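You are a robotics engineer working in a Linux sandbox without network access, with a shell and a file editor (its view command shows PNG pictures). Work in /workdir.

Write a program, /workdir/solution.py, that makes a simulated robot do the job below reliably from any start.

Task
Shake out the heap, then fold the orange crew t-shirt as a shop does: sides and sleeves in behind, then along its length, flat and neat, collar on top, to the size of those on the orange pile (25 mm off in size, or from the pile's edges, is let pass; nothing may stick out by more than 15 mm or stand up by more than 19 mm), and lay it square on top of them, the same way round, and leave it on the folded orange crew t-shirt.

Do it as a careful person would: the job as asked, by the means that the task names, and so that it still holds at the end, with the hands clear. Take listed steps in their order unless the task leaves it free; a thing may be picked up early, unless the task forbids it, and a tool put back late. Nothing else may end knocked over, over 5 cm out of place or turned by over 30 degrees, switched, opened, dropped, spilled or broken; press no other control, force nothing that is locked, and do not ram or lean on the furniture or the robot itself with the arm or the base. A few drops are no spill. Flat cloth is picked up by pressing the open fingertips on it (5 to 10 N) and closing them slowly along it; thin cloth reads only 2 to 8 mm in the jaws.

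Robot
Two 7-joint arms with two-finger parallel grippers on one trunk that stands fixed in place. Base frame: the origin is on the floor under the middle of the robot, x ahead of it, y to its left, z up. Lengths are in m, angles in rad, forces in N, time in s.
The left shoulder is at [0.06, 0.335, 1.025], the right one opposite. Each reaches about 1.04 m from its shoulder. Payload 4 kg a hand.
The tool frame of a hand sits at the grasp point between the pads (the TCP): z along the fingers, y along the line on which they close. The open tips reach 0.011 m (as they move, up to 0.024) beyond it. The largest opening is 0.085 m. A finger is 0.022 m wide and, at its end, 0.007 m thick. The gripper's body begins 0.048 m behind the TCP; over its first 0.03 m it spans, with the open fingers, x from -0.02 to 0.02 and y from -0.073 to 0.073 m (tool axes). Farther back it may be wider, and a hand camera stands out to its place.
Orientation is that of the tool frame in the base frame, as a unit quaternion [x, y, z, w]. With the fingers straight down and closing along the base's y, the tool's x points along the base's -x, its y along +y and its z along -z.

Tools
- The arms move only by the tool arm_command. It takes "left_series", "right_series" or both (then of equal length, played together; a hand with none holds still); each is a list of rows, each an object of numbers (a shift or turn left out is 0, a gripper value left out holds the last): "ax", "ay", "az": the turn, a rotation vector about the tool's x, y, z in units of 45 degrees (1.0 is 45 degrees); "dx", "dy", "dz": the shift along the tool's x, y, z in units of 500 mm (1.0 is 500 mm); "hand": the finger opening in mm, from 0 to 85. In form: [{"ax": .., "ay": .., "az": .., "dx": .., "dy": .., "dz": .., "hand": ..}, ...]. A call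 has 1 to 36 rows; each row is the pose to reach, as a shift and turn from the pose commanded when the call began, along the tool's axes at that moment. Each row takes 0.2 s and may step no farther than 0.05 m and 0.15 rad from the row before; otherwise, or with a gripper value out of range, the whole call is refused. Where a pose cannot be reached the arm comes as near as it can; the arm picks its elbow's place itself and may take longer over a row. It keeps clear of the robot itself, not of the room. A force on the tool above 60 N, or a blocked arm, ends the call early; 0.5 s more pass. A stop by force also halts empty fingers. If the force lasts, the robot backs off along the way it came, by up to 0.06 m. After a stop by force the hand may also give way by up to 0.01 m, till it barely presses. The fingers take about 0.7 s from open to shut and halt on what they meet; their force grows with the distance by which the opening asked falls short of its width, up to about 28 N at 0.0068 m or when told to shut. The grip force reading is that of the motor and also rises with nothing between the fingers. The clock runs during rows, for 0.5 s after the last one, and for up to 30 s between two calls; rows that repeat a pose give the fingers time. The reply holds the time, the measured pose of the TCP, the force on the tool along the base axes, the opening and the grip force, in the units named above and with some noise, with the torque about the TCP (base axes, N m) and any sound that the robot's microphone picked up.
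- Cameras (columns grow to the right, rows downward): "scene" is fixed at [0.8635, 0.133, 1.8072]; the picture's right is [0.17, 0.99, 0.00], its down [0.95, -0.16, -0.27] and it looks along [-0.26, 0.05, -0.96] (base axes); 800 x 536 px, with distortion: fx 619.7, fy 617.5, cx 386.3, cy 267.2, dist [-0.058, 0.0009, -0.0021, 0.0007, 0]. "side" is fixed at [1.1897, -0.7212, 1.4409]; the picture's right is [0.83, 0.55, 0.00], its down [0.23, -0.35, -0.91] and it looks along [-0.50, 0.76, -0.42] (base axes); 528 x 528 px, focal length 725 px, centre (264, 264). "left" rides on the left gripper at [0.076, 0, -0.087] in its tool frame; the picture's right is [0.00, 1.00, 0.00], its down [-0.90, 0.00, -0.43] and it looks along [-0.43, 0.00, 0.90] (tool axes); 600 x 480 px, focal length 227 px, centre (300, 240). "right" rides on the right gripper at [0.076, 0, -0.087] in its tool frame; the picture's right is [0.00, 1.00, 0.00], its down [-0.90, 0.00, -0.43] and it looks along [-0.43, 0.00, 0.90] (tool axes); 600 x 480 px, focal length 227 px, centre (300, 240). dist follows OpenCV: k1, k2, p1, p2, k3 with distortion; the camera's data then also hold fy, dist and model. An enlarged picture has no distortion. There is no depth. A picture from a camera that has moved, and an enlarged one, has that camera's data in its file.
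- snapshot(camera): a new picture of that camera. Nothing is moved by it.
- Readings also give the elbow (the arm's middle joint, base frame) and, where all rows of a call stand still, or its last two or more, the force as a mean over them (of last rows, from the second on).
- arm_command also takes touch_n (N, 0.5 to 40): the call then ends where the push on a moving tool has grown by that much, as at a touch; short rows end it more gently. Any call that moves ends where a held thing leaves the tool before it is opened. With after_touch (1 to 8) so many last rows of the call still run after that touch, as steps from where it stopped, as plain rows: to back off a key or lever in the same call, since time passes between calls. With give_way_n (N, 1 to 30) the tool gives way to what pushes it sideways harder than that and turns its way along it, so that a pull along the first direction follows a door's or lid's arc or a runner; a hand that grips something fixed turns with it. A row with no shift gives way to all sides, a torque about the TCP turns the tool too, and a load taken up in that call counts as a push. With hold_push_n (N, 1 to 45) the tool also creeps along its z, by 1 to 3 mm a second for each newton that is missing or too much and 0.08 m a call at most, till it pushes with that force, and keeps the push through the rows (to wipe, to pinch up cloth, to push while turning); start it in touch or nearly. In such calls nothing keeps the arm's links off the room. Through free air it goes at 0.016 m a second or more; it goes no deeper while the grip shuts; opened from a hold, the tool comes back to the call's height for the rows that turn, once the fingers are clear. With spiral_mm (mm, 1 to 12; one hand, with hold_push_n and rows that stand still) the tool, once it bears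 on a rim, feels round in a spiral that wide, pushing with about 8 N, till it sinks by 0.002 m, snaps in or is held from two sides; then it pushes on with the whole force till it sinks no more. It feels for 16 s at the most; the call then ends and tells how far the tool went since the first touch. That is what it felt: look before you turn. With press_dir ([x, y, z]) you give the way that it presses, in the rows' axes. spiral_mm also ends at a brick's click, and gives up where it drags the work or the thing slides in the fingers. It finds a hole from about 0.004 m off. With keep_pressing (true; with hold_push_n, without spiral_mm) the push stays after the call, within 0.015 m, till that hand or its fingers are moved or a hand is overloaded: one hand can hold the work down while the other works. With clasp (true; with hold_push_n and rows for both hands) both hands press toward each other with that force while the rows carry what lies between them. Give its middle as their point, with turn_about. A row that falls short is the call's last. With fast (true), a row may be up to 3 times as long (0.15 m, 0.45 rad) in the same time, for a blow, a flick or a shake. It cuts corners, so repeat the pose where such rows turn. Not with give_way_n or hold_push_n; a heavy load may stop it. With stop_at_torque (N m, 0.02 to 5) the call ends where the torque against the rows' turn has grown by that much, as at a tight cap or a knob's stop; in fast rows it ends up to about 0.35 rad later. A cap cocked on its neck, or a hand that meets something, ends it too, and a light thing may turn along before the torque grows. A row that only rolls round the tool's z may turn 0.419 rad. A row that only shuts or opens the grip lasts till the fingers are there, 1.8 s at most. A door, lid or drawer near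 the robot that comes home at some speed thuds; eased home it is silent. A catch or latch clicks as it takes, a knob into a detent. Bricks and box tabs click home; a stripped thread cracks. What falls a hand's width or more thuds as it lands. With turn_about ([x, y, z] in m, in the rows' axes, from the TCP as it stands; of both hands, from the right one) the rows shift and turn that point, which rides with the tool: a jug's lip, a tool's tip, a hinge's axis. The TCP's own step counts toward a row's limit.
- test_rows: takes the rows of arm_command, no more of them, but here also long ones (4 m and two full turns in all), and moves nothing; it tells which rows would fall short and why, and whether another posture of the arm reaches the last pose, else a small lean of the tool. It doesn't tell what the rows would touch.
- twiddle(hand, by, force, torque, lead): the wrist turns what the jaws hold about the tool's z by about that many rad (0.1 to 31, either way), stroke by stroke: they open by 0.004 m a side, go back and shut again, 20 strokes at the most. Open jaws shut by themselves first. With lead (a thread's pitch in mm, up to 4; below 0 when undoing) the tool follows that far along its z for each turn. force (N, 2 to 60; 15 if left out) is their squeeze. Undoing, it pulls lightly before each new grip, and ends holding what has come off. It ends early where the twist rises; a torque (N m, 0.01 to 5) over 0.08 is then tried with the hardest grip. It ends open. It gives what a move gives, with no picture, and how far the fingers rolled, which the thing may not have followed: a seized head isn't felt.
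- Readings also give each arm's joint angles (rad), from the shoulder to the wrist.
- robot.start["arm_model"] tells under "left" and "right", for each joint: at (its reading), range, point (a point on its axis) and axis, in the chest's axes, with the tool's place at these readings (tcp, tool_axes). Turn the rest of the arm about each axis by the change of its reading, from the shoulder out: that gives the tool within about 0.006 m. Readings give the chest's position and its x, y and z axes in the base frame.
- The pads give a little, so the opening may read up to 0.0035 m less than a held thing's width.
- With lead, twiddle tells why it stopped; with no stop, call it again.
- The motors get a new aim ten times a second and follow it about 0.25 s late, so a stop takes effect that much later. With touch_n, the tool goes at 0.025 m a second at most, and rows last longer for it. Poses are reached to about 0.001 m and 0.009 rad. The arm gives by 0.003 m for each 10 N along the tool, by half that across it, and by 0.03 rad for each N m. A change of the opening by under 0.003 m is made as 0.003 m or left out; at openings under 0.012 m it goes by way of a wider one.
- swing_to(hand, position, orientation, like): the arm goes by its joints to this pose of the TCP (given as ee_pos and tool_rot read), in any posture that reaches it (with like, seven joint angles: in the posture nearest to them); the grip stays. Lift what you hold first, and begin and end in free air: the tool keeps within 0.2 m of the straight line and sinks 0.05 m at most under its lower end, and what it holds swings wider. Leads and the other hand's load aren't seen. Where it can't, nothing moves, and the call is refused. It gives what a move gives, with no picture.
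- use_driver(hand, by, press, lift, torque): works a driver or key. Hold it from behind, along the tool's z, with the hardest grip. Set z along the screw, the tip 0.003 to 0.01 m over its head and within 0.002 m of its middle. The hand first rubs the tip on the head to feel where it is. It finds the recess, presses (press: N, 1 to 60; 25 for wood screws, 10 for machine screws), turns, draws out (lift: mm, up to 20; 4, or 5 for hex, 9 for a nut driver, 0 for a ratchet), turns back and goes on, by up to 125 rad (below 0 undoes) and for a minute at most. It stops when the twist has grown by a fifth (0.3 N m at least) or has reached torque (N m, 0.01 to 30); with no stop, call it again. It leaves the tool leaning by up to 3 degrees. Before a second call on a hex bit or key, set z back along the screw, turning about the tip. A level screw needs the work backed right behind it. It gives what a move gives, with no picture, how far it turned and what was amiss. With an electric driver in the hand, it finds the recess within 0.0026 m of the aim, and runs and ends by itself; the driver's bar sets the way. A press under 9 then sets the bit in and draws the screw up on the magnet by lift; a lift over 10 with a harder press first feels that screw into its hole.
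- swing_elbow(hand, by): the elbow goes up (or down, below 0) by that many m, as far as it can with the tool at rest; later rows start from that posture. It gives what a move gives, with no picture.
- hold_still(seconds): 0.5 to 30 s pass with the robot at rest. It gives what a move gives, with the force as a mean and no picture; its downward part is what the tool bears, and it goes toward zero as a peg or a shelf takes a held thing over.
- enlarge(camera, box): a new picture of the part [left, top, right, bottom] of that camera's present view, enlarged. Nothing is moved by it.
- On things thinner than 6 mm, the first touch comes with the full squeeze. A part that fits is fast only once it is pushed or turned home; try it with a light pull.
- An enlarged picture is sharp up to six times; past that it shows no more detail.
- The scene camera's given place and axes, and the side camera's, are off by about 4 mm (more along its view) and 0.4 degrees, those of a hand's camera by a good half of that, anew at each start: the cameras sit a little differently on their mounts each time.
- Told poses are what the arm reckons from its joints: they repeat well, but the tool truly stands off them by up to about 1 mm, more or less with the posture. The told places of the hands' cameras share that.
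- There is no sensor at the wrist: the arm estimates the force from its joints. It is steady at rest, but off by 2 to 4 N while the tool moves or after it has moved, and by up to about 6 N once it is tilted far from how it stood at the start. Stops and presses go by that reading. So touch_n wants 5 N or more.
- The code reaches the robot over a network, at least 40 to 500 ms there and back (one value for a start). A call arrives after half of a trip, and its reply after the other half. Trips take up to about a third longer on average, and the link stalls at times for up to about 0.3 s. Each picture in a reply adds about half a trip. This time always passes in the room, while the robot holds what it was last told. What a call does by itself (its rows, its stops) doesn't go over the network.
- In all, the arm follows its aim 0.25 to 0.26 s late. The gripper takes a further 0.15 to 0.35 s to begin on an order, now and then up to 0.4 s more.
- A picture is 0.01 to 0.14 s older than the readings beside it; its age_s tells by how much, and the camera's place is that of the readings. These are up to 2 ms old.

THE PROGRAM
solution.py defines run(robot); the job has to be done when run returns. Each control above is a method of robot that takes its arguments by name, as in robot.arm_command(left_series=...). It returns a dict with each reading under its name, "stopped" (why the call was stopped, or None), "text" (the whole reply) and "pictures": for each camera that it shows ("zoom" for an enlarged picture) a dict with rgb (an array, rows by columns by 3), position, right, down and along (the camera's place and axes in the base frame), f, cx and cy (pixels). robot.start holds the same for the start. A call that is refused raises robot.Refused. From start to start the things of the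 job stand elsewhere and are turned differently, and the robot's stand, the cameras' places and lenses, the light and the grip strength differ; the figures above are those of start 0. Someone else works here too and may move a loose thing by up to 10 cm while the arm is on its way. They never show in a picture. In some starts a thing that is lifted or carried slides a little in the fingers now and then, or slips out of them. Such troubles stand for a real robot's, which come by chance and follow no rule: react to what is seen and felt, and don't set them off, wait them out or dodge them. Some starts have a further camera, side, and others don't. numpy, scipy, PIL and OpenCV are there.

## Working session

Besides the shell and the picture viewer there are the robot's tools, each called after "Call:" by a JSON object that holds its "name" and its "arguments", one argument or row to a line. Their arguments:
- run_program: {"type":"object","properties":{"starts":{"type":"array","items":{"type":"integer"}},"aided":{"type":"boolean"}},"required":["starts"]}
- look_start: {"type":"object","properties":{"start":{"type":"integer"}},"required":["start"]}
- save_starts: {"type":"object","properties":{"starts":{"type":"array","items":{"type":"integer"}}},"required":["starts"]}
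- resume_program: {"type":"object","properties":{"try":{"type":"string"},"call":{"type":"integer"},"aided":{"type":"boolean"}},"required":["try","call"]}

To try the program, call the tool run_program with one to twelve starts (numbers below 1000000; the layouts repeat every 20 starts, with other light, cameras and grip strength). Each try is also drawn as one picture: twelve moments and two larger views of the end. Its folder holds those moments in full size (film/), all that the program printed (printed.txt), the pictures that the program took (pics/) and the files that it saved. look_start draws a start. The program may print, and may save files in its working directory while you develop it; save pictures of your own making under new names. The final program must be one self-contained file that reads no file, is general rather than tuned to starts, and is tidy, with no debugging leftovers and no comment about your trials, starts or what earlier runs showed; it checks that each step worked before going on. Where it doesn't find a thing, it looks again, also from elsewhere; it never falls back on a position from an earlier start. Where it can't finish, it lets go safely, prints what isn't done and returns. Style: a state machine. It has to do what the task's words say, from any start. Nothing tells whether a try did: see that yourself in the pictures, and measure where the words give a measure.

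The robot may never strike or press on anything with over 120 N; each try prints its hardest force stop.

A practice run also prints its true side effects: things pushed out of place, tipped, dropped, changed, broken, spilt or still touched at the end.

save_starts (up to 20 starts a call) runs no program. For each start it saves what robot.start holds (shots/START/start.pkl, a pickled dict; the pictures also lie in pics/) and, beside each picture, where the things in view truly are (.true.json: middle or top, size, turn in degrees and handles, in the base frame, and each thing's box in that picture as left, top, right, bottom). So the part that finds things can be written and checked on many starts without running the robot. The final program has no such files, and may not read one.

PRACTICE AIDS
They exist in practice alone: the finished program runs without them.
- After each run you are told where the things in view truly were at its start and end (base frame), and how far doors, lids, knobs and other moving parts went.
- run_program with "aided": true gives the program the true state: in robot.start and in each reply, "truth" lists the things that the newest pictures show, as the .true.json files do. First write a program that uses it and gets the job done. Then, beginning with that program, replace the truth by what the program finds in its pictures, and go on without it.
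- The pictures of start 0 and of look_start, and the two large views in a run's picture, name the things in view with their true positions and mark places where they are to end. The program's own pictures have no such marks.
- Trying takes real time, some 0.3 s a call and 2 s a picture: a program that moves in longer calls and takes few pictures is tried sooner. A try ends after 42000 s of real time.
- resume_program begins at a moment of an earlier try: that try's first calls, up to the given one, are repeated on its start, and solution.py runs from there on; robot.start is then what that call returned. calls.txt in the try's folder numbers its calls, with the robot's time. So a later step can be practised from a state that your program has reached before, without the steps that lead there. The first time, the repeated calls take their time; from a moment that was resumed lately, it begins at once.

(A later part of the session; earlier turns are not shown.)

Call:
{"name": "run_program", "arguments": {
  "starts": [1,2,3,4,7,8],
  "aided": true
}}

```text
start 1: the program ran to its end; ended at 13 s after 10 calls; force stops 0; side effects: none; picture: runs/003_start1/film.png
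truly, at the start (base frame, m): orange pile top [0.661, 0.387, 0.785], turned -90.0 degrees; orange crew t-shirt middle [0.656, -0.005, 0.781], its own corners (two of the hem, then the upper outer ends) [[0.751, 0.007, 0.749], [0.648, -0.027, 0.741], [0.742, 0.102, 0.748], [0.731, -0.07, 0.741]], the middle of its top edge [0.55, 0.029, 0.744], 12% lying open; folded orange crew t-shirt middle [0.661, 0.393, 0.778], turned -89.0 degrees; folded orange crew t-shirt middle [0.667, 0.386, 0.758], turned -91.0 degrees; shirt board middle [0.661, 0.387, 0.744], turned -90.0 degrees
truly, at the end (base frame, m): orange pile top [0.661, 0.387, 0.785], turned -90.0 degrees; orange crew t-shirt middle [0.656, -0.005, 0.781], its own corners (two of the hem, then the upper outer ends) [[0.751, 0.007, 0.749], [0.648, -0.027, 0.741], [0.742, 0.102, 0.748], [0.731, -0.07, 0.741]], the middle of its top edge [0.55, 0.029, 0.744], 12% lying open; folded orange crew t-shirt middle [0.661, 0.393, 0.778], turned -89.0 degrees; folded orange crew t-shirt middle [0.667, 0.386, 0.758], turned -91.0 degrees; shirt board middle [0.661, 0.387, 0.744], turned -90.0 degrees
st_torque: [-0.13, 0.0, 0.11]
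left_finger_gap: 0.0852
left_grasp_force: 0.1
left_joint angles: [0.74, 0.853, 2.173, 1.484, -0.948, 2.049, -3.058]
left_elbow: [0.3069, 0.125, 1.2971]
right_ee_pos: [0.5996, -0.3293, 0.7606]
right_tool_rot: [1.0, 0.0, -0.002, 0.001]
right_ft_force: [-1.7, 0.5, 3.5]
right_wrist_torque: [-0.03, -0.22, -0.02]
right_finger_gap: 0.0504
right_grasp_force: 0.3
right_joint angles: [0.291, 0.915, 0.513, 1.515, -0.538, 0.857, 0.412]
right_elbow: [0.3829, -0.239, 1.279]
right joints allow a turn about the tool's z of: [3.84, -3.84]
chest position: [-0.0001, 0.0001, 1.0248]
chest axes: [[1.0, 0.0, 0.0], [0.0, 1.0, 0.0], [0.0, 0.0, 1.0]]
stopped in row 8 (right hand): the force on the tool changed by as much as was asked; the commanded pose now lies on the row's line, as far along as the tool got
STOP stopped in row 5 (right hand): the held thing left the tool; the commanded pose is now the measured one
pinch t 11.6 wall 1798554465.8 ('left', [0.4582, 0.3699, 1.139], 0.0852, 0.1, [0.4, 0.8, 0.5]) ('right', [0.6012, -0.3301, 0.7639], 0.0091, 0.7, [-0.3, 2.6, 0.9]) []
    [[0.751, 0.007, 0.749], [0.648, -0.027, 0.741], [0.742, 0.102, 0.748], [0.731, -0.07, 0.741]] [0.55, 0.029, 0.744] 0.12 0.871
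time: 11.6
left_ee_pos: [0.4582, 0.3699, 1.139]
left_tool_rot: [-0.491, 0.868, -0.05, 0.052]
left_ft_force: [0.4, 0.8, 0.5]
left_mean force: [0.49, 0.84, 0.42]
left_wrist_torque: [-0.13, -0.01, 0.12]
left_finger_gap: 0.0852
left_grasp_force: 0.1
left_joint angles: [0.74, 0.853, 2.173, 1.484, -0.948, 2.049, -3.058]
left_elbow: [0.3069, 0.125, 1.2971]
right_ee_pos: [0.6012, -0.3301, 0.7639]
right_tool_rot: [1.0, 0.001, -0.001, 0.0]
right_ft_force: [-0.3, 2.6, 0.9]
right_mean force: [-1.87, 1.31, 7.06]
right_wrist_torque: [-0.4, -0.07, -0.09]
right_finger_gap: 0.0091
right_grasp_force: 0.7
right_joint angles: [0.288, 0.911, 0.511, 1.511, -0.534, 0.864, 0.412]
right_elbow: [0.3822, -0.241, 1.28]
right joints allow a turn about the tool's z of: [3.84, -3.84]
chest position: [-0.0001, 0.0001, 1.0248]
chest axes: [[1.0, 0.0, 0.0], [0.0, 1.0, 0.0], [0.0, 0.0, 1.0]]
stopped in row 5 (right hand): the held thing left the tool; the commanded pose is now the measured one
open t 12.5 wall 1798554470.9 ('left', [0.4582, 0.3698, 1.139], 0.0852, 0.0, [0.1, 1.5, 0.7]) ('right', [0.5996, -0.3308, 0.7999], 0.0835, 0.1, [-0.8, 0.9, 0.6]) []
    [[0.751, 0.007, 0.749], [0.648, -0.027, 0.741], [0.742, 0.102, 0.748], [0.731, -0.07, 0.741]] [0.55, 0.029, 0.744] 0.12 0.871

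start 2: the program ran to its end; ended at 14 s after 10 calls; force stops 0; side effects: none; picture: runs/003_start2/film.png
truly, at the start (base frame, m): orange pile top [0.708, 0.397, 0.785], turned -81.0 degrees; orange crew t-shirt middle [0.644, 0.025, 0.781], its own corners (two of the hem, then the upper outer ends) [[0.549, 0.012, 0.749], [0.652, 0.047, 0.741], [0.558, -0.082, 0.748], [0.569, 0.089, 0.741]], the middle of its top edge [0.75, -0.01, 0.744], 12% lying open; folded orange crew t-shirt middle [0.707, 0.403, 0.778], turned -80.0 degrees
truly, at the end (base frame, m): orange pile top [0.708, 0.397, 0.785], turned -81.0 degrees; orange crew t-shirt middle [0.644, 0.025, 0.781], its own corners (two of the hem, then the upper outer ends) [[0.549, 0.012, 0.749], [0.652, 0.047, 0.741], [0.558, -0.082, 0.748], [0.569, 0.089, 0.741]], the middle of its top edge [0.75, -0.01, 0.744], 12% lying open
 -0.01, 0.744] 0.12 0.871
time: 8.8
left_ee_pos: [0.4324, 0.373, 1.1674]
left_tool_rot: [-0.482, 0.874, -0.048, 0.048]
left_ft_force: [-0.4, 0.1, -0.3]
left_wrist_torque: [0.0, -0.13, 0.1]
left_finger_gap: 0.0851
left_grasp_force: 0.0
left_joint angles: [0.794, 0.761, 2.183, 1.45, -0.852, 2.049, -3.058]
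left_elbow: [0.2769, 0.1311, 1.3261]
right_ee_pos: [0.5996, -0.3296, 0.7652]
right_tool_rot: [1.0, -0.002, 0.003, 0.001]
right_ft_force: [-0.2, -0.5, 0.2]
right_wrist_torque: [0.07, 0.14, -0.21]
right_finger_gap: 0.0502
right_grasp_force: 0.1
right_joint angles: [0.309, 0.909, 0.541, 1.525, -0.562, 0.86, 0.429]
right_elbow: [0.3801, -0.235, 1.281]
right joints allow a turn about the tool's z of: [3.84, -3.84]
chest position: [0.0, 0.0001, 1.0249]
chest axes: [[1.0, 0.0, 0.0], [0.0, 1.0, 0.0], [0.0, 0.0, 1.0]]
STOP stopped in row 8 (right hand): the held thing left the tool; the commanded pose is now the measured one
pinch t 11.8 wall 1798554469.0 ('left', [0.4324, 0.373, 1.1674], 0.0851, 0.1, [-0.4, -0.1, -0.8]) ('right', [0.6017, -0.3298, 0.7635], 0.03, 0.0, [0.7, -1.1, -0.7]) []
    [[0.549, 0.012, 0.749], [0.652, 0.047, 0.741], [0.558, -0.082, 0.748], [0.569, 0.089, 0.741]] [0.75, -0.01, 0.744] 0.12 0.871
time: 11.8
left_ee_pos: [0.4324, 0.373, 1.1674]
left_tool_rot: [-0.482, 0.874, -0.048, 0.048]
left_ft_force: [-0.4, -0.1, -0.8]
left_mean force: [-0.46, 0.03, -0.44]
left_wrist_torque: [0.03, -0.16, 0.1]
left_finger_gap: 0.0851
left_grasp_force: 0.1
left_joint angles: [0.794, 0.761, 2.183, 1.45, -0.852, 2.049, -3.058]
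left_elbow: [0.2769, 0.1311, 1.3261]
right_ee_pos: [0.6017, -0.3298, 0.7635]
right_tool_rot: [1.0, 0.002, 0.002, 0.0]
right_ft_force: [0.7, -1.1, -0.7]
right_mean force: [-0.85, -0.39, 6.31]
right_wrist_torque: [0.17, 0.32, -0.16]
right_finger_gap: 0.03
right_grasp_force: 0.0
right_joint angles: [0.3, 0.915, 0.534, 1.515, -0.56, 0.864, 0.435]
right_elbow: [0.3821, -0.2368, 1.2789]
right joints allow a turn about the tool's z of: [3.84, -3.84]
chest position: [0.0, 0.0001, 1.0249]
chest axes: [[1.0, 0.0, 0.0], [0.0, 1.0, 0.0], [0.0, 0.0, 1.0]]
stopped in row 8 (right hand): the held thing left the tool; the commanded pose is now the measured one
open t 13.5 wall 1798554477.6 ('left', [0.4324, 0.373, 1.1674], 0.0851, 0.1, [-1.0, -0.4, -1.3]) ('right', [0.5999, -0.3301, 0.7999], 0.0851, 0.1, [-0.6, -0.5, -0.1]) []
    [[0.549, 0.012, 0.749], [0.652, 0.047, 0.741], [0.558, -0.082, 0.748], [0.569, 0.089, 0.741]] [0.75, -0.01, 0.744] 0.12 0.871

start 3: the program ran to its end; ended at 9 s after 5 calls; force stops 0; side effects: none; picture: runs/003_start3/film.png
truly, at the start (base frame, m): orange pile top [0.663, 0.452, 0.785], turned -87.0 degrees; orange crew t-shirt middle [0.644, 0.025, 0.781], its own corners (two of the hem, then the upper outer ends) [[0.549, 0.012, 0.749], [0.652, 0.047, 0.741], [0.558, -0.082, 0.748], [0.569, 0.089, 0.741]], the middle of its top edge [0.75, -0.009, 0.744], 12% lying open; folded orange crew t-shirt middle [0.663, 0.458, 0.778], turned -86.0 degrees; folded orange crew t-shirt middle [0.668, 0.454, 0.758], turned -89.0 degrees; shirt board middle [0.663, 0.452, 0.744], turned -87.0 degrees
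truly, at the end (base frame, m): orange pile top [0.663, 0.452, 0.785], turned -87.0 degrees; orange crew t-shirt middle [0.644, 0.025, 0.781], its own corners (two of the hem, then the upper outer ends) [[0.549, 0.012, 0.749], [0.652, 0.047, 0.741], [0.558, -0.082, 0.748], [0.569, 0.089, 0.741]], the middle of its top edge [0.75, -0.009, 0.744], 12% lying open
start t 0.0 wall 1798554418.7 ('left', [0.4315, 0.3309, 1.0709], 0.0853, 0.0, [0.0, 0.0, 0.0]) ('right', [0.3758, 0.0138, 1.0871], 0.0853, 0.1, [0.0, 0.0, 0.0]) ['scene', 'right', 'left', 'side']
    [[0.549, 0.012, 0.749], [0.652, 0.047, 0.741], [0.558, -0.082, 0.748], [0.569, 0.089, 0.741]] [0.75, -0.009, 0.744] 0.12 0.871
look t 5.7 wall 1798554435.4 ('left', [0.5405, 0.3001, 1.3395], 0.0853, 0.0, [1.1, 0.4, 0.3]) ('right', [0.5405, -0.2004, 1.3395], 0.0853, 0.0, [-0.7, -0.2, 0.3]) []
    [[0.549, 0.012, 0.749], [0.652, 0.047, 0.741], [0.558, -0.082, 0.748], [0.569, 0.089, 0.741]] [0.75, -0.009, 0.744] 0.12 0.871
702 time: 5.7
left_ee_pos: [0.5405, 0.3001, 1.3395]
left_tool_rot: [0.985, 0.001, 0.175, 0.001]
left_ft_force: [1.1, 0.4, 0.3]
left_wrist_torque: [-0.25, 0.0, -0.26]
left_finger_gap: 0.0853
left_grasp_force: 0.0
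left_joint angles: [-0.213, 0.408, -0.843, 0.49, 0.524, 1.984, -0.234]
left_elbow: [0.2179, 0.372, 1.4132]
right_ee_pos: [0.5405, -0.2004, 1.3395]
right_tool_rot: [0.985, -0.001, 0.175, 0.003]
right_ft_force: [-0.7, -0.2, 0.3]
right_wrist_torque: [-0.06, 0.0, -0.05]
right_finger_gap: 0.0853
right_grasp_force: 0.0
right_joint angles: [0.492, 0.429, 0.559, 0.372, -0.236, 2.028, -0.162]
right_elbow: [0.2201, -0.251, 1.4061]
left joints allow a turn about the tool's z of: [3.316, -2.967]
right joints allow a turn about the tool's z of: [2.967, -3.316]
chest position: [-0.0001, -0.0002, 1.0247]
chest axes: [[1.0, -0.0001, 0.0], [0.0001, 1.0, 0.0001], [0.0, -0.0001, 1.0]]
snap 1798554438.902044
snap 1798554441.7211323
snap 1798554445.0004654
1.71 times; it has an f, cx and cy of its own {'position': array([ 0.5807, -0.199 ,  1.4485]), 'right': array([ 8.0e-04, -1.0e+00,  4.4e-03]), 'down': array([-9.956e-01, -4.000e-04,  9.400e-02]), 'along': array([-0.0939, -0.0045, -0.9956]), 'f': 388.9, 'cx': 300.0, 'cy': 411.4, 'age_s': 0.1, 'rgb': (480, 600, 3)} 1798554448.1855211

start 4: the program ran to its end; ended at 16 s after 14 calls; force stops 0; side effects: none; picture: runs/003_start4/film.png
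truly, at the start (base frame, m): orange pile top [0.713, 0.45, 0.785], turned -86.0 degrees; orange crew t-shirt middle [0.656, -0.005, 0.781], its own corners (two of the hem, then the upper outer ends) [[0.751, 0.007, 0.749], [0.648, -0.027, 0.741], [0.742, 0.102, 0.748], [0.731, -0.07, 0.741]], the middle of its top edge [0.55, 0.029, 0.744], 12% lying open; folded orange crew t-shirt middle [0.712, 0.456, 0.778], turned -85.0 degrees; folded orange crew t-shirt middle [0.717, 0.453, 0.758], turned -88.0 degrees; shirt board middle [0.713, 0.45, 0.744], turned -86.0 degrees
truly, at the end (base frame, m): orange pile top [0.713, 0.45, 0.785], turned -86.0 degrees; orange crew t-shirt middle [0.656, -0.005, 0.781], its own corners (two of the hem, then the upper outer ends) [[0.751, 0.007, 0.749], [0.648, -0.027, 0.741], [0.742, 0.102, 0.748], [0.731, -0.07, 0.741]], the middle of its top edge [0.55, 0.029, 0.744], 12% lying open
76, -2.004, 1.323, 1.084, 2.037, 3.061]
right_elbow: [0.3521, -0.4601, 1.299]
right hand out of reach, approached as far as the arm can: row 1 (row 1: joint 6, 7 at its end (1 is at the shoulder); short by 0.023 m and 0.122 rad)
right joints allow a turn about the tool's z of: [6.283, 0.0]
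chest position: [-0.0001, 0.0, 1.0248]
chest axes: [[1.0, 0.0, 0.0], [0.0, 1.0, 0.0], [0.0, 0.0, 1.0]]
z 85 0.752 t 7.5 wall 1798554450.6 ('left', [0.4605, 0.3789, 1.1581], 0.0852, 0.2, [1.3, -2.2, 1.8]) ('right', [0.5497, -0.2818, 0.9043], 0.0852, 0.1, [-0.8, -1.3, -0.1]) []
    [[0.751, 0.007, 0.749], [0.648, -0.027, 0.741], [0.742, 0.102, 0.748], [0.731, -0.07, 0.741]] [0.55, 0.029, 0.744] 0.12 0.871
z 85 0.749 t 8.4 wall 1798554452.7 ('left', [0.4606, 0.3788, 1.158], 0.0852, 0.1, [1.0, -1.9, 1.7]) ('right', [0.5507, -0.285, 0.8965], 0.0852, 0.1, [-0.6, -1.0, -2.3]) []
    [[0.751, 0.007, 0.749], [0.648, -0.027, 0.741], [0.742, 0.102, 0.748], [0.731, -0.07, 0.741]] [0.55, 0.029, 0.744] 0.12 0.871
z 50 0.759 t 9.8 wall 1798554457.7 ('left', [0.4605, 0.3789, 1.1581], 0.0852, 0.1, [1.0, -2.1, 1.8]) ('right', [0.5517, -0.2865, 0.8916], 0.0503, 0.1, [-0.2, 0.8, 0.2]) []
    [[0.751, 0.007, 0.749], [0.648, -0.027, 0.741], [0.742, 0.102, 0.748], [0.731, -0.07, 0.741]] [0.55, 0.029, 0.744] 0.12 0.871
z 50 0.757 t 11.0 wall 1798554463.0 ('left', [0.4605, 0.379, 1.158], 0.0852, 0.1, [0.9, -2.1, 1.5]) ('right', [0.5541, -0.2897, 0.8791], 0.0503, 0.0, [-0.3, 0.1, -0.6]) []
    [[0.751, 0.007, 0.749], [0.648, -0.027, 0.741], [0.742, 0.102, 0.748], [0.731, -0.07, 0.741]] [0.55, 0.029, 0.744] 0.12 0.871
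z 0 0.764 t 12.9 wall 1798554470.2 ('left', [0.4605, 0.3789, 1.158], 0.0852, 0.0, [0.9, -2.3, 1.5]) ('right', [0.5561, -0.2919, 0.8695], 0.0, 28.0, [0.5, 0.2, -1.7]) []
    [[0.751, 0.007, 0.749], [0.648, -0.027, 0.741], [0.742, 0.102, 0.748], [0.731, -0.07, 0.741]] [0.55, 0.029, 0.744] 0.12 0.871
z 0 0.761 t 14.4 wall 1798554477.9 ('left', [0.4605, 0.3789, 1.158], 0.0852, 0.0, [0.8, -2.2, 2.2]) ('right', [0.5581, -0.2948, 0.8637], 0.0, 27.7, [-0.7, 0.4, -2.3]) []
    [[0.751, 0.007, 0.749], [0.648, -0.027, 0.741], [0.742, 0.102, 0.748], [0.731, -0.07, 0.741]] [0.55, 0.029, 0.744] 0.12 0.871
open t 16.1 wall 1798554485.6 ('left', [0.4605, 0.3789, 1.1581], 0.0852, 0.0, [0.9, -1.7, 1.4]) ('right', [0.5584, -0.2955, 0.862], 0.0852, 0.0, [0.4, -0.3, -1.4]) []
    [[0.751, 0.007, 0.749], [0.648, -0.027, 0.741], [0.742, 0.102, 0.748], [0.731, -0.07, 0.741]] [0.55, 0.029, 0.744] 0.12 0.871

start 7: the program ran to its end; ended at 3 s after 5 calls; force stops 0; side effects: none; picture: runs/003_start7/film.png
truly, at the start (base frame, m): orange pile top [0.708, 0.422, 0.785], turned -83.0 degrees; orange crew t-shirt middle [0.644, 0.025, 0.781], its own corners (two of the hem, then the upper outer ends) [[0.549, 0.012, 0.749], [0.652, 0.047, 0.741], [0.558, -0.082, 0.748], [0.569, 0.089, 0.741]], the middle of its top edge [0.75, -0.01, 0.744], 12% lying open; folded orange crew t-shirt middle [0.707, 0.428, 0.778], turned -82.0 degrees; folded orange crew t-shirt middle [0.712, 0.429, 0.758], turned -84.0 degrees
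truly, at the end (base frame, m): orange pile top [0.708, 0.422, 0.785], turned -83.0 degrees; orange crew t-shirt middle [0.644, 0.025, 0.781], its own corners (two of the hem, then the upper outer ends) [[0.549, 0.012, 0.749], [0.652, 0.047, 0.741], [0.558, -0.082, 0.748], [0.569, 0.089, 0.741]], the middle of its top edge [0.75, -0.01, 0.744], 12% lying open
start t 0.0 wall 1798554421.2 ('left', [0.4564, 0.4296, 1.1179], 0.0851, 0.1, [0.0, 0.0, 0.0]) ('right', [0.376, -0.0104, 1.0852], 0.0851, 0.1, [0.0, 0.0, 0.0]) ['scene', 'right', 'left', 'side']
    [[0.549, 0.012, 0.749], [0.652, 0.047, 0.741], [0.558, -0.082, 0.748], [0.569, 0.089, 0.741]] [0.75, -0.01, 0.744] 0.12 0.871
look t 2.5 wall 1798554428.2 ('left', [0.4514, 0.3805, 1.1679], 0.0851, 0.1, [-0.3, 3.7, 1.2]) ('right', [0.4254, -0.1705, 1.1622], 0.0851, 0.0, [0.4, 0.4, 1.2]) []
    [[0.549, 0.012, 0.749], [0.652, 0.047, 0.741], [0.558, -0.082, 0.748], [0.569, 0.089, 0.741]] [0.75, -0.01, 0.744] 0.12 0.871
540 time: 2.5
left_ee_pos: [0.4514, 0.3805, 1.1679]
left_tool_rot: [-0.466, 0.882, -0.046, 0.048]
left_ft_force: [-0.3, 3.7, 1.2]
left_wrist_torque: [-0.55, -0.03, -0.12]
left_finger_gap: 0.0851
left_grasp_force: 0.1
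left_joint angles: [0.733, 0.763, 2.124, 1.391, -0.885, 2.053, -3.056]
left_elbow: [0.289, 0.144, 1.3249]
left hand out of reach, approached as far as the arm can: row 8 (row 8: joint 6, 7 at its end (1 is at the shoulder); short by 0.006 m and 0.07 rad)
right_ee_pos: [0.4254, -0.1705, 1.1622]
right_tool_rot: [0.498, 0.864, 0.05, 0.05]
right_ft_force: [0.4, 0.4, 1.2]
right_wrist_torque: [-0.11, 0.21, 0.02]
right_finger_gap: 0.0851
right_grasp_force: 0.0
right_joint angles: [0.648, 0.096, 0.255, 1.396, -0.005, 1.511, 1.702]
right_elbow: [0.0971, -0.3093, 1.4429]
left joints allow a turn about the tool's z of: [6.283, 0.0]
right joints allow a turn about the tool's z of: [4.712, -1.396]
chest position: [-0.0003, -0.0, 1.0248]
chest axes: [[1.0, -0.0001, 0.0], [0.0001, 1.0, 0.0], [0.0, 0.0, 1.0]]
snap 1798554429.7932837
snap 1798554431.506263
snap 1798554433.415828
1.71 times; it has an f, cx and cy of its own {'position': array([ 0.3759, -0.1077,  1.2463]), 'right': array([0.8562, 0.4985, 0.1353]), 'down': array([ 0.3922, -0.7978,  0.458 ]), 'along': array([ 0.3364, -0.3391, -0.8786]), 'f': 388.9, 'cx': 300.0, 'cy': 411.4, 'age_s': 0.108, 'rgb': (480, 600, 3)} 1798554434.7659783

start 8: the program ran to its end; ended at 5 s after 5 calls; force stops 0; side effects: none; picture: runs/003_start8/film.png
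truly, at the start (base frame, m): orange pile top [0.673, 0.426, 0.785], turned -75.0 degrees; orange crew t-shirt middle [0.644, 0.025, 0.781], its own corners (two of the hem, then the upper outer ends) [[0.549, 0.012, 0.749], [0.652, 0.047, 0.741], [0.558, -0.082, 0.748], [0.569, 0.089, 0.741]], the middle of its top edge [0.75, -0.01, 0.744], 12% lying open; folded orange crew t-shirt middle [0.671, 0.432, 0.778], turned -74.0 degrees; folded orange crew t-shirt middle [0.675, 0.426, 0.758], turned -77.0 degrees; shirt board middle [0.673, 0.426, 0.744], turned -75.0 degrees
truly, at the end (base frame, m): orange pile top [0.673, 0.426, 0.785], turned -75.0 degrees; orange crew t-shirt middle [0.644, 0.025, 0.781], its own corners (two of the hem, then the upper outer ends) [[0.549, 0.012, 0.749], [0.652, 0.047, 0.741], [0.558, -0.082, 0.748], [0.569, 0.089, 0.741]], the middle of its top edge [0.75, -0.01, 0.744], 12% lying open
start t 0.0 wall 1798554424.0 ('left', [0.4409, 0.4248, 1.1154], 0.0852, 0.1, [0.0, 0.0, 0.0]) ('right', [0.3718, -0.0566, 1.1268], 0.0852, 0.0, [0.0, 0.0, 0.0]) ['scene', 'right', 'left', 'side']
    [[0.549, 0.012, 0.749], [0.652, 0.047, 0.741], [0.558, -0.082, 0.748], [0.569, 0.089, 0.741]] [0.75, -0.01, 0.744] 0.12 0.871
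look t 2.5 wall 1798554430.5 ('left', [0.4465, 0.378, 1.1677], 0.0852, 0.1, [0.2, -0.7, -0.2]) ('right', [0.4238, -0.1858, 1.1759], 0.0852, 0.1, [-1.1, -0.4, -1.4]) []
    [[0.549, 0.012, 0.749], [0.652, 0.047, 0.741], [0.558, -0.082, 0.748], [0.569, 0.089, 0.741]] [0.75, -0.01, 0.744] 0.12 0.871
610 time: 2.5
left_ee_pos: [0.4465, 0.378, 1.1677]
left_tool_rot: [-0.472, 0.879, -0.046, 0.05]
left_ft_force: [0.2, -0.7, -0.2]
left_wrist_torque: [-0.05, 0.14, 0.05]
left_finger_gap: 0.0852
left_grasp_force: 0.1
left_joint angles: [0.756, 0.763, 2.145, 1.41, -0.878, 2.047, -3.06]
left_elbow: [0.285, 0.139, 1.3251]
left hand out of reach, approached as far as the arm can: row 8 (row 8: joint 6, 7 at its end (1 is at the shoulder); short by 0.005 m and 0.052 rad)
right_ee_pos: [0.4238, -0.1858, 1.1759]
right_tool_rot: [0.498, 0.864, 0.049, 0.049]
right_ft_force: [-1.1, -0.4, -1.4]
right_wrist_torque: [0.07, -0.15, -0.13]
right_finger_gap: 0.0852
right_grasp_force: 0.1
right_joint angles: [0.564, 0.084, 0.199, 1.367, -0.003, 1.555, 1.731]
right_elbow: [0.0929, -0.3151, 1.444]
left joints allow a turn about the tool's z of: [6.283, 0.0]
right joints allow a turn about the tool's z of: [4.712, -1.222]
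chest position: [0.0, 0.0, 1.0248]
chest axes: [[1.0, -0.0001, 0.0], [0.0001, 1.0, 0.0], [0.0, 0.0, 1.0]]
snap 1798554433.064714
snap 1798554435.8860192
snap 1798554439.19489
1.71 times; it has an f, cx and cy of its own {'position': array([ 0.3739, -0.1233,  1.2599]), 'right': array([0.8541, 0.5017, 0.1374]), 'down': array([ 0.3939, -0.7964,  0.4588]), 'along': array([ 0.3397, -0.3377, -0.8779]), 'f': 388.9, 'cx': 300.0, 'cy': 411.4, 'age_s': 0.05, 'rgb': (480, 600, 3)} 1798554441.3239944
```

```bash
cd /workdir; for d in runs/00[3-9]*; do echo $d; grep -E 'wall|snap|STOP' $d/printed.txt | cut -c1-220; done
```

```text
runs/003_start1
start t 0.0 wall 1798554423.3 ('left', [0.4776, 0.4069, 1.0223], 0.0852, 0.0, [0.0, 0.0, 0.0]) ('right', [0.376, -0.018, 1.1188], 0.0852, 0.0, [0.0, 0.0, 0.0]) ['scene', 'right', 'left', 'side']
look t 2.6 wall 1798554431.4 ('left', [0.4584, 0.3695, 1.139], 0.0852, 0.0, [1.7, 0.0, 0.1]) ('right', [0.4313, -0.1927, 1.1796], 0.0852, 0.1, [-1.0, 0.9, 0.6]) []
snap 1798554433.3346455
snap 1798554434.7838101
snap 1798554436.944125
fast t 6.7 wall 1798554449.8 ('left', [0.4582, 0.3699, 1.1389], 0.0852, 0.1, [1.0, 1.2, 0.7]) ('right', [0.601, -0.33, 0.7898], 0.0852, 0.1, [-1.8, 1.4, 0.8]) []
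STOP stopped in row 8 (right hand): the force on the tool changed by as much as was asked; the commanded pose now lies on the row's line, as far along as the tool got
touch t 8.8 wall 1798554455.5 ('left', [0.4582, 0.3698, 1.139], 0.0852, 0.1, [0.4, 0.9, 0.5]) ('right', [0.5996, -0.3293, 0.7606], 0.0504, 0.3, [-1.7, 0.5, 3.5]) []
STOP stopped in row 5 (right hand): the held thing left the tool; the commanded pose is now the measured one
pinch t 11.6 wall 1798554465.8 ('left', [0.4582, 0.3699, 1.139], 0.0852, 0.1, [0.4, 0.8, 0.5]) ('right', [0.6012, -0.3301, 0.7639], 0.0091, 0.7, [-0.3, 2.6, 0.9]) []
open t 12.5 wall 1798554470.9 ('left', [0.4582, 0.3698, 1.139], 0.0852, 0.0, [0.1, 1.5, 0.7]) ('right', [0.5996, -0.3308, 0.7999], 0.0835, 0.1, [-0.8, 0.9, 0.6]) []
runs/003_start2
start t 0.0 wall 1798554422.6 ('left', [0.4012, 0.4139, 1.1083], 0.0851, 0.1, [0.0, 0.0, 0.0]) ('right', [0.3751, -0.0225, 1.1038], 0.0851, 0.0, [0.0, 0.0, 0.0]) ['scene', 'right', 'left', 'side']
look t 2.8 wall 1798554431.3 ('left', [0.4325, 0.3728, 1.1676], 0.0851, 0.0, [-0.3, -0.7, -0.3]) ('right', [0.4257, -0.175, 1.1679], 0.0851, 0.0, [-0.8, 1.6, -0.9]) []
snap 1798554433.4291801
snap 1798554435.1739225
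snap 1798554437.4385011
fast t 7.5 wall 1798554451.1 ('left', [0.4324, 0.3731, 1.1673], 0.0851, 0.1, [-0.4, 0.4, -0.8]) ('right', [0.601, -0.33, 0.7901], 0.0851, 0.0, [-0.8, 0.1, 0.6]) []
near t 8.8 wall 1798554455.9 ('left', [0.4324, 0.373, 1.1674], 0.0851, 0.0, [-0.4, 0.1, -0.3]) ('right', [0.5996, -0.3296, 0.7652], 0.0502, 0.1, [-0.2, -0.5, 0.2]) []
STOP stopped in row 8 (right hand): the held thing left the tool; the commanded pose is now the measured one
pinch t 11.8 wall 1798554469.0 ('left', [0.4324, 0.373, 1.1674], 0.0851, 0.1, [-0.4, -0.1, -0.8]) ('right', [0.6017, -0.3298, 0.7635], 0.03, 0.0, [0.7, -1.1, -0.7]) []
open t 13.5 wall 1798554477.6 ('left', [0.4324, 0.373, 1.1674], 0.0851, 0.1, [-1.0, -0.4, -1.3]) ('right', [0.5999, -0.3301, 0.7999], 0.0851, 0.1, [-0.6, -0.5, -0.1]) []
runs/003_start3
start t 0.0 wall 1798554418.7 ('left', [0.4315, 0.3309, 1.0709], 0.0853, 0.0, [0.0, 0.0, 0.0]) ('right', [0.3758, 0.0138, 1.0871], 0.0853, 0.1, [0.0, 0.0, 0.0]) ['scene', 'right', 'left', 'side']
look t 5.7 wall 1798554435.4 ('left', [0.5405, 0.3001, 1.3395], 0.0853, 0.0, [1.1, 0.4, 0.3]) ('right', [0.5405, -0.2004, 1.3395], 0.0853, 0.0, [-0.7, -0.2, 0.3]) []
snap 1798554438.902044
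snap 1798554441.7211323
snap 1798554445.0004654
runs/003_start4
start t 0.0 wall 1798554424.7 ('left', [0.4938, 0.4655, 1.0315], 0.0852, 0.0, [0.0, 0.0, 0.0]) ('right', [0.5352, -0.0927, 1.0235], 0.0852, 0.1, [0.0, 0.0, 0.0]) ['scene', 'right', 'left', 'side']
look t 3.1 wall 1798554432.9 ('left', [0.4606, 0.3786, 1.1584], 0.0852, 0.1, [0.8, -1.5, 1.0]) ('right', [0.4747, -0.2047, 1.1485], 0.0852, 0.1, [1.3, 0.7, -2.8]) []
snap 1798554434.687214
snap 1798554436.79798
snap 1798554438.9367423
fast t 5.2 wall 1798554443.3 ('left', [0.4605, 0.3789, 1.1581], 0.0852, 0.1, [1.2, -1.5, 1.0]) ('right', [0.4745, -0.2042, 1.1446], 0.0852, 0.0, [0.1, -0.6, -0.3]) []
z 85 0.752 t 7.5 wall 1798554450.6 ('left', [0.4605, 0.3789, 1.1581], 0.0852, 0.2, [1.3, -2.2, 1.8]) ('right', [0.5497, -0.2818, 0.9043], 0.0852, 0.1, [-0.8, -1.3, -0.1]) []
z 85 0.749 t 8.4 wall 1798554452.7 ('left', [0.4606, 0.3788, 1.158], 0.0852, 0.1, [1.0, -1.9, 1.7]) ('right', [0.5507, -0.285, 0.8965], 0.0852, 0.1, [-0.6, -1.0, -2.3]) []
z 50 0.759 t 9.8 wall 1798554457.7 ('left', [0.4605, 0.3789, 1.1581], 0.0852, 0.1, [1.0, -2.1, 1.8]) ('right', [0.5517, -0.2865, 0.8916], 0.0503, 0.1, [-0.2, 0.8, 0.2]) []
z 50 0.757 t 11.0 wall 1798554463.0 ('left', [0.4605, 0.379, 1.158], 0.0852, 0.1, [0.9, -2.1, 1.5]) ('right', [0.5541, -0.2897, 0.8791], 0.0503, 0.0, [-0.3, 0.1, -0.6]) []
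z 0 0.764 t 12.9 wall 1798554470.2 ('left', [0.4605, 0.3789, 1.158], 0.0852, 0.0, [0.9, -2.3, 1.5]) ('right', [0.5561, -0.2919, 0.8695], 0.0, 28.0, [0.5, 0.2, -1.7]) []
z 0 0.761 t 14.4 wall 1798554477.9 ('left', [0.4605, 0.3789, 1.158], 0.0852, 0.0, [0.8, -2.2, 2.2]) ('right', [0.5581, -0.2948, 0.8637], 0.0, 27.7, [-0.7, 0.4, -2.3]) []
open t 16.1 wall 1798554485.6 ('left', [0.4605, 0.3789, 1.1581], 0.0852, 0.0, [0.9, -1.7, 1.4]) ('right', [0.5584, -0.2955, 0.862], 0.0852, 0.0, [0.4, -0.3, -1.4]) []
runs/003_start7
start t 0.0 wall 1798554421.2 ('left', [0.4564, 0.4296, 1.1179], 0.0851, 0.1, [0.0, 0.0, 0.0]) ('right', [0.376, -0.0104, 1.0852], 0.0851, 0.1, [0.0, 0.0, 0.0]) ['scene', 'right', 'left', 'side']
look t 2.5 wall 1798554428.2 ('left', [0.4514, 0.3805, 1.1679], 0.0851, 0.1, [-0.3, 3.7, 1.2]) ('right', [0.4254, -0.1705, 1.1622], 0.0851, 0.0, [0.4, 0.4, 1.2]) []
snap 1798554429.7932837
snap 1798554431.506263
snap 1798554433.415828
runs/003_start8
start t 0.0 wall 1798554424.0 ('left', [0.4409, 0.4248, 1.1154], 0.0852, 0.1, [0.0, 0.0, 0.0]) ('right', [0.3718, -0.0566, 1.1268], 0.0852, 0.0, [0.0, 0.0, 0.0]) ['scene', 'right', 'left', 'side']
look t 2.5 wall 1798554430.5 ('left', [0.4465, 0.378, 1.1677], 0.0852, 0.1, [0.2, -0.7, -0.2]) ('right', [0.4238, -0.1858, 1.1759], 0.0852, 0.1, [-1.1, -0.4, -1.4]) []
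snap 1798554433.064714
snap 1798554435.8860192
snap 1798554439.19489
```

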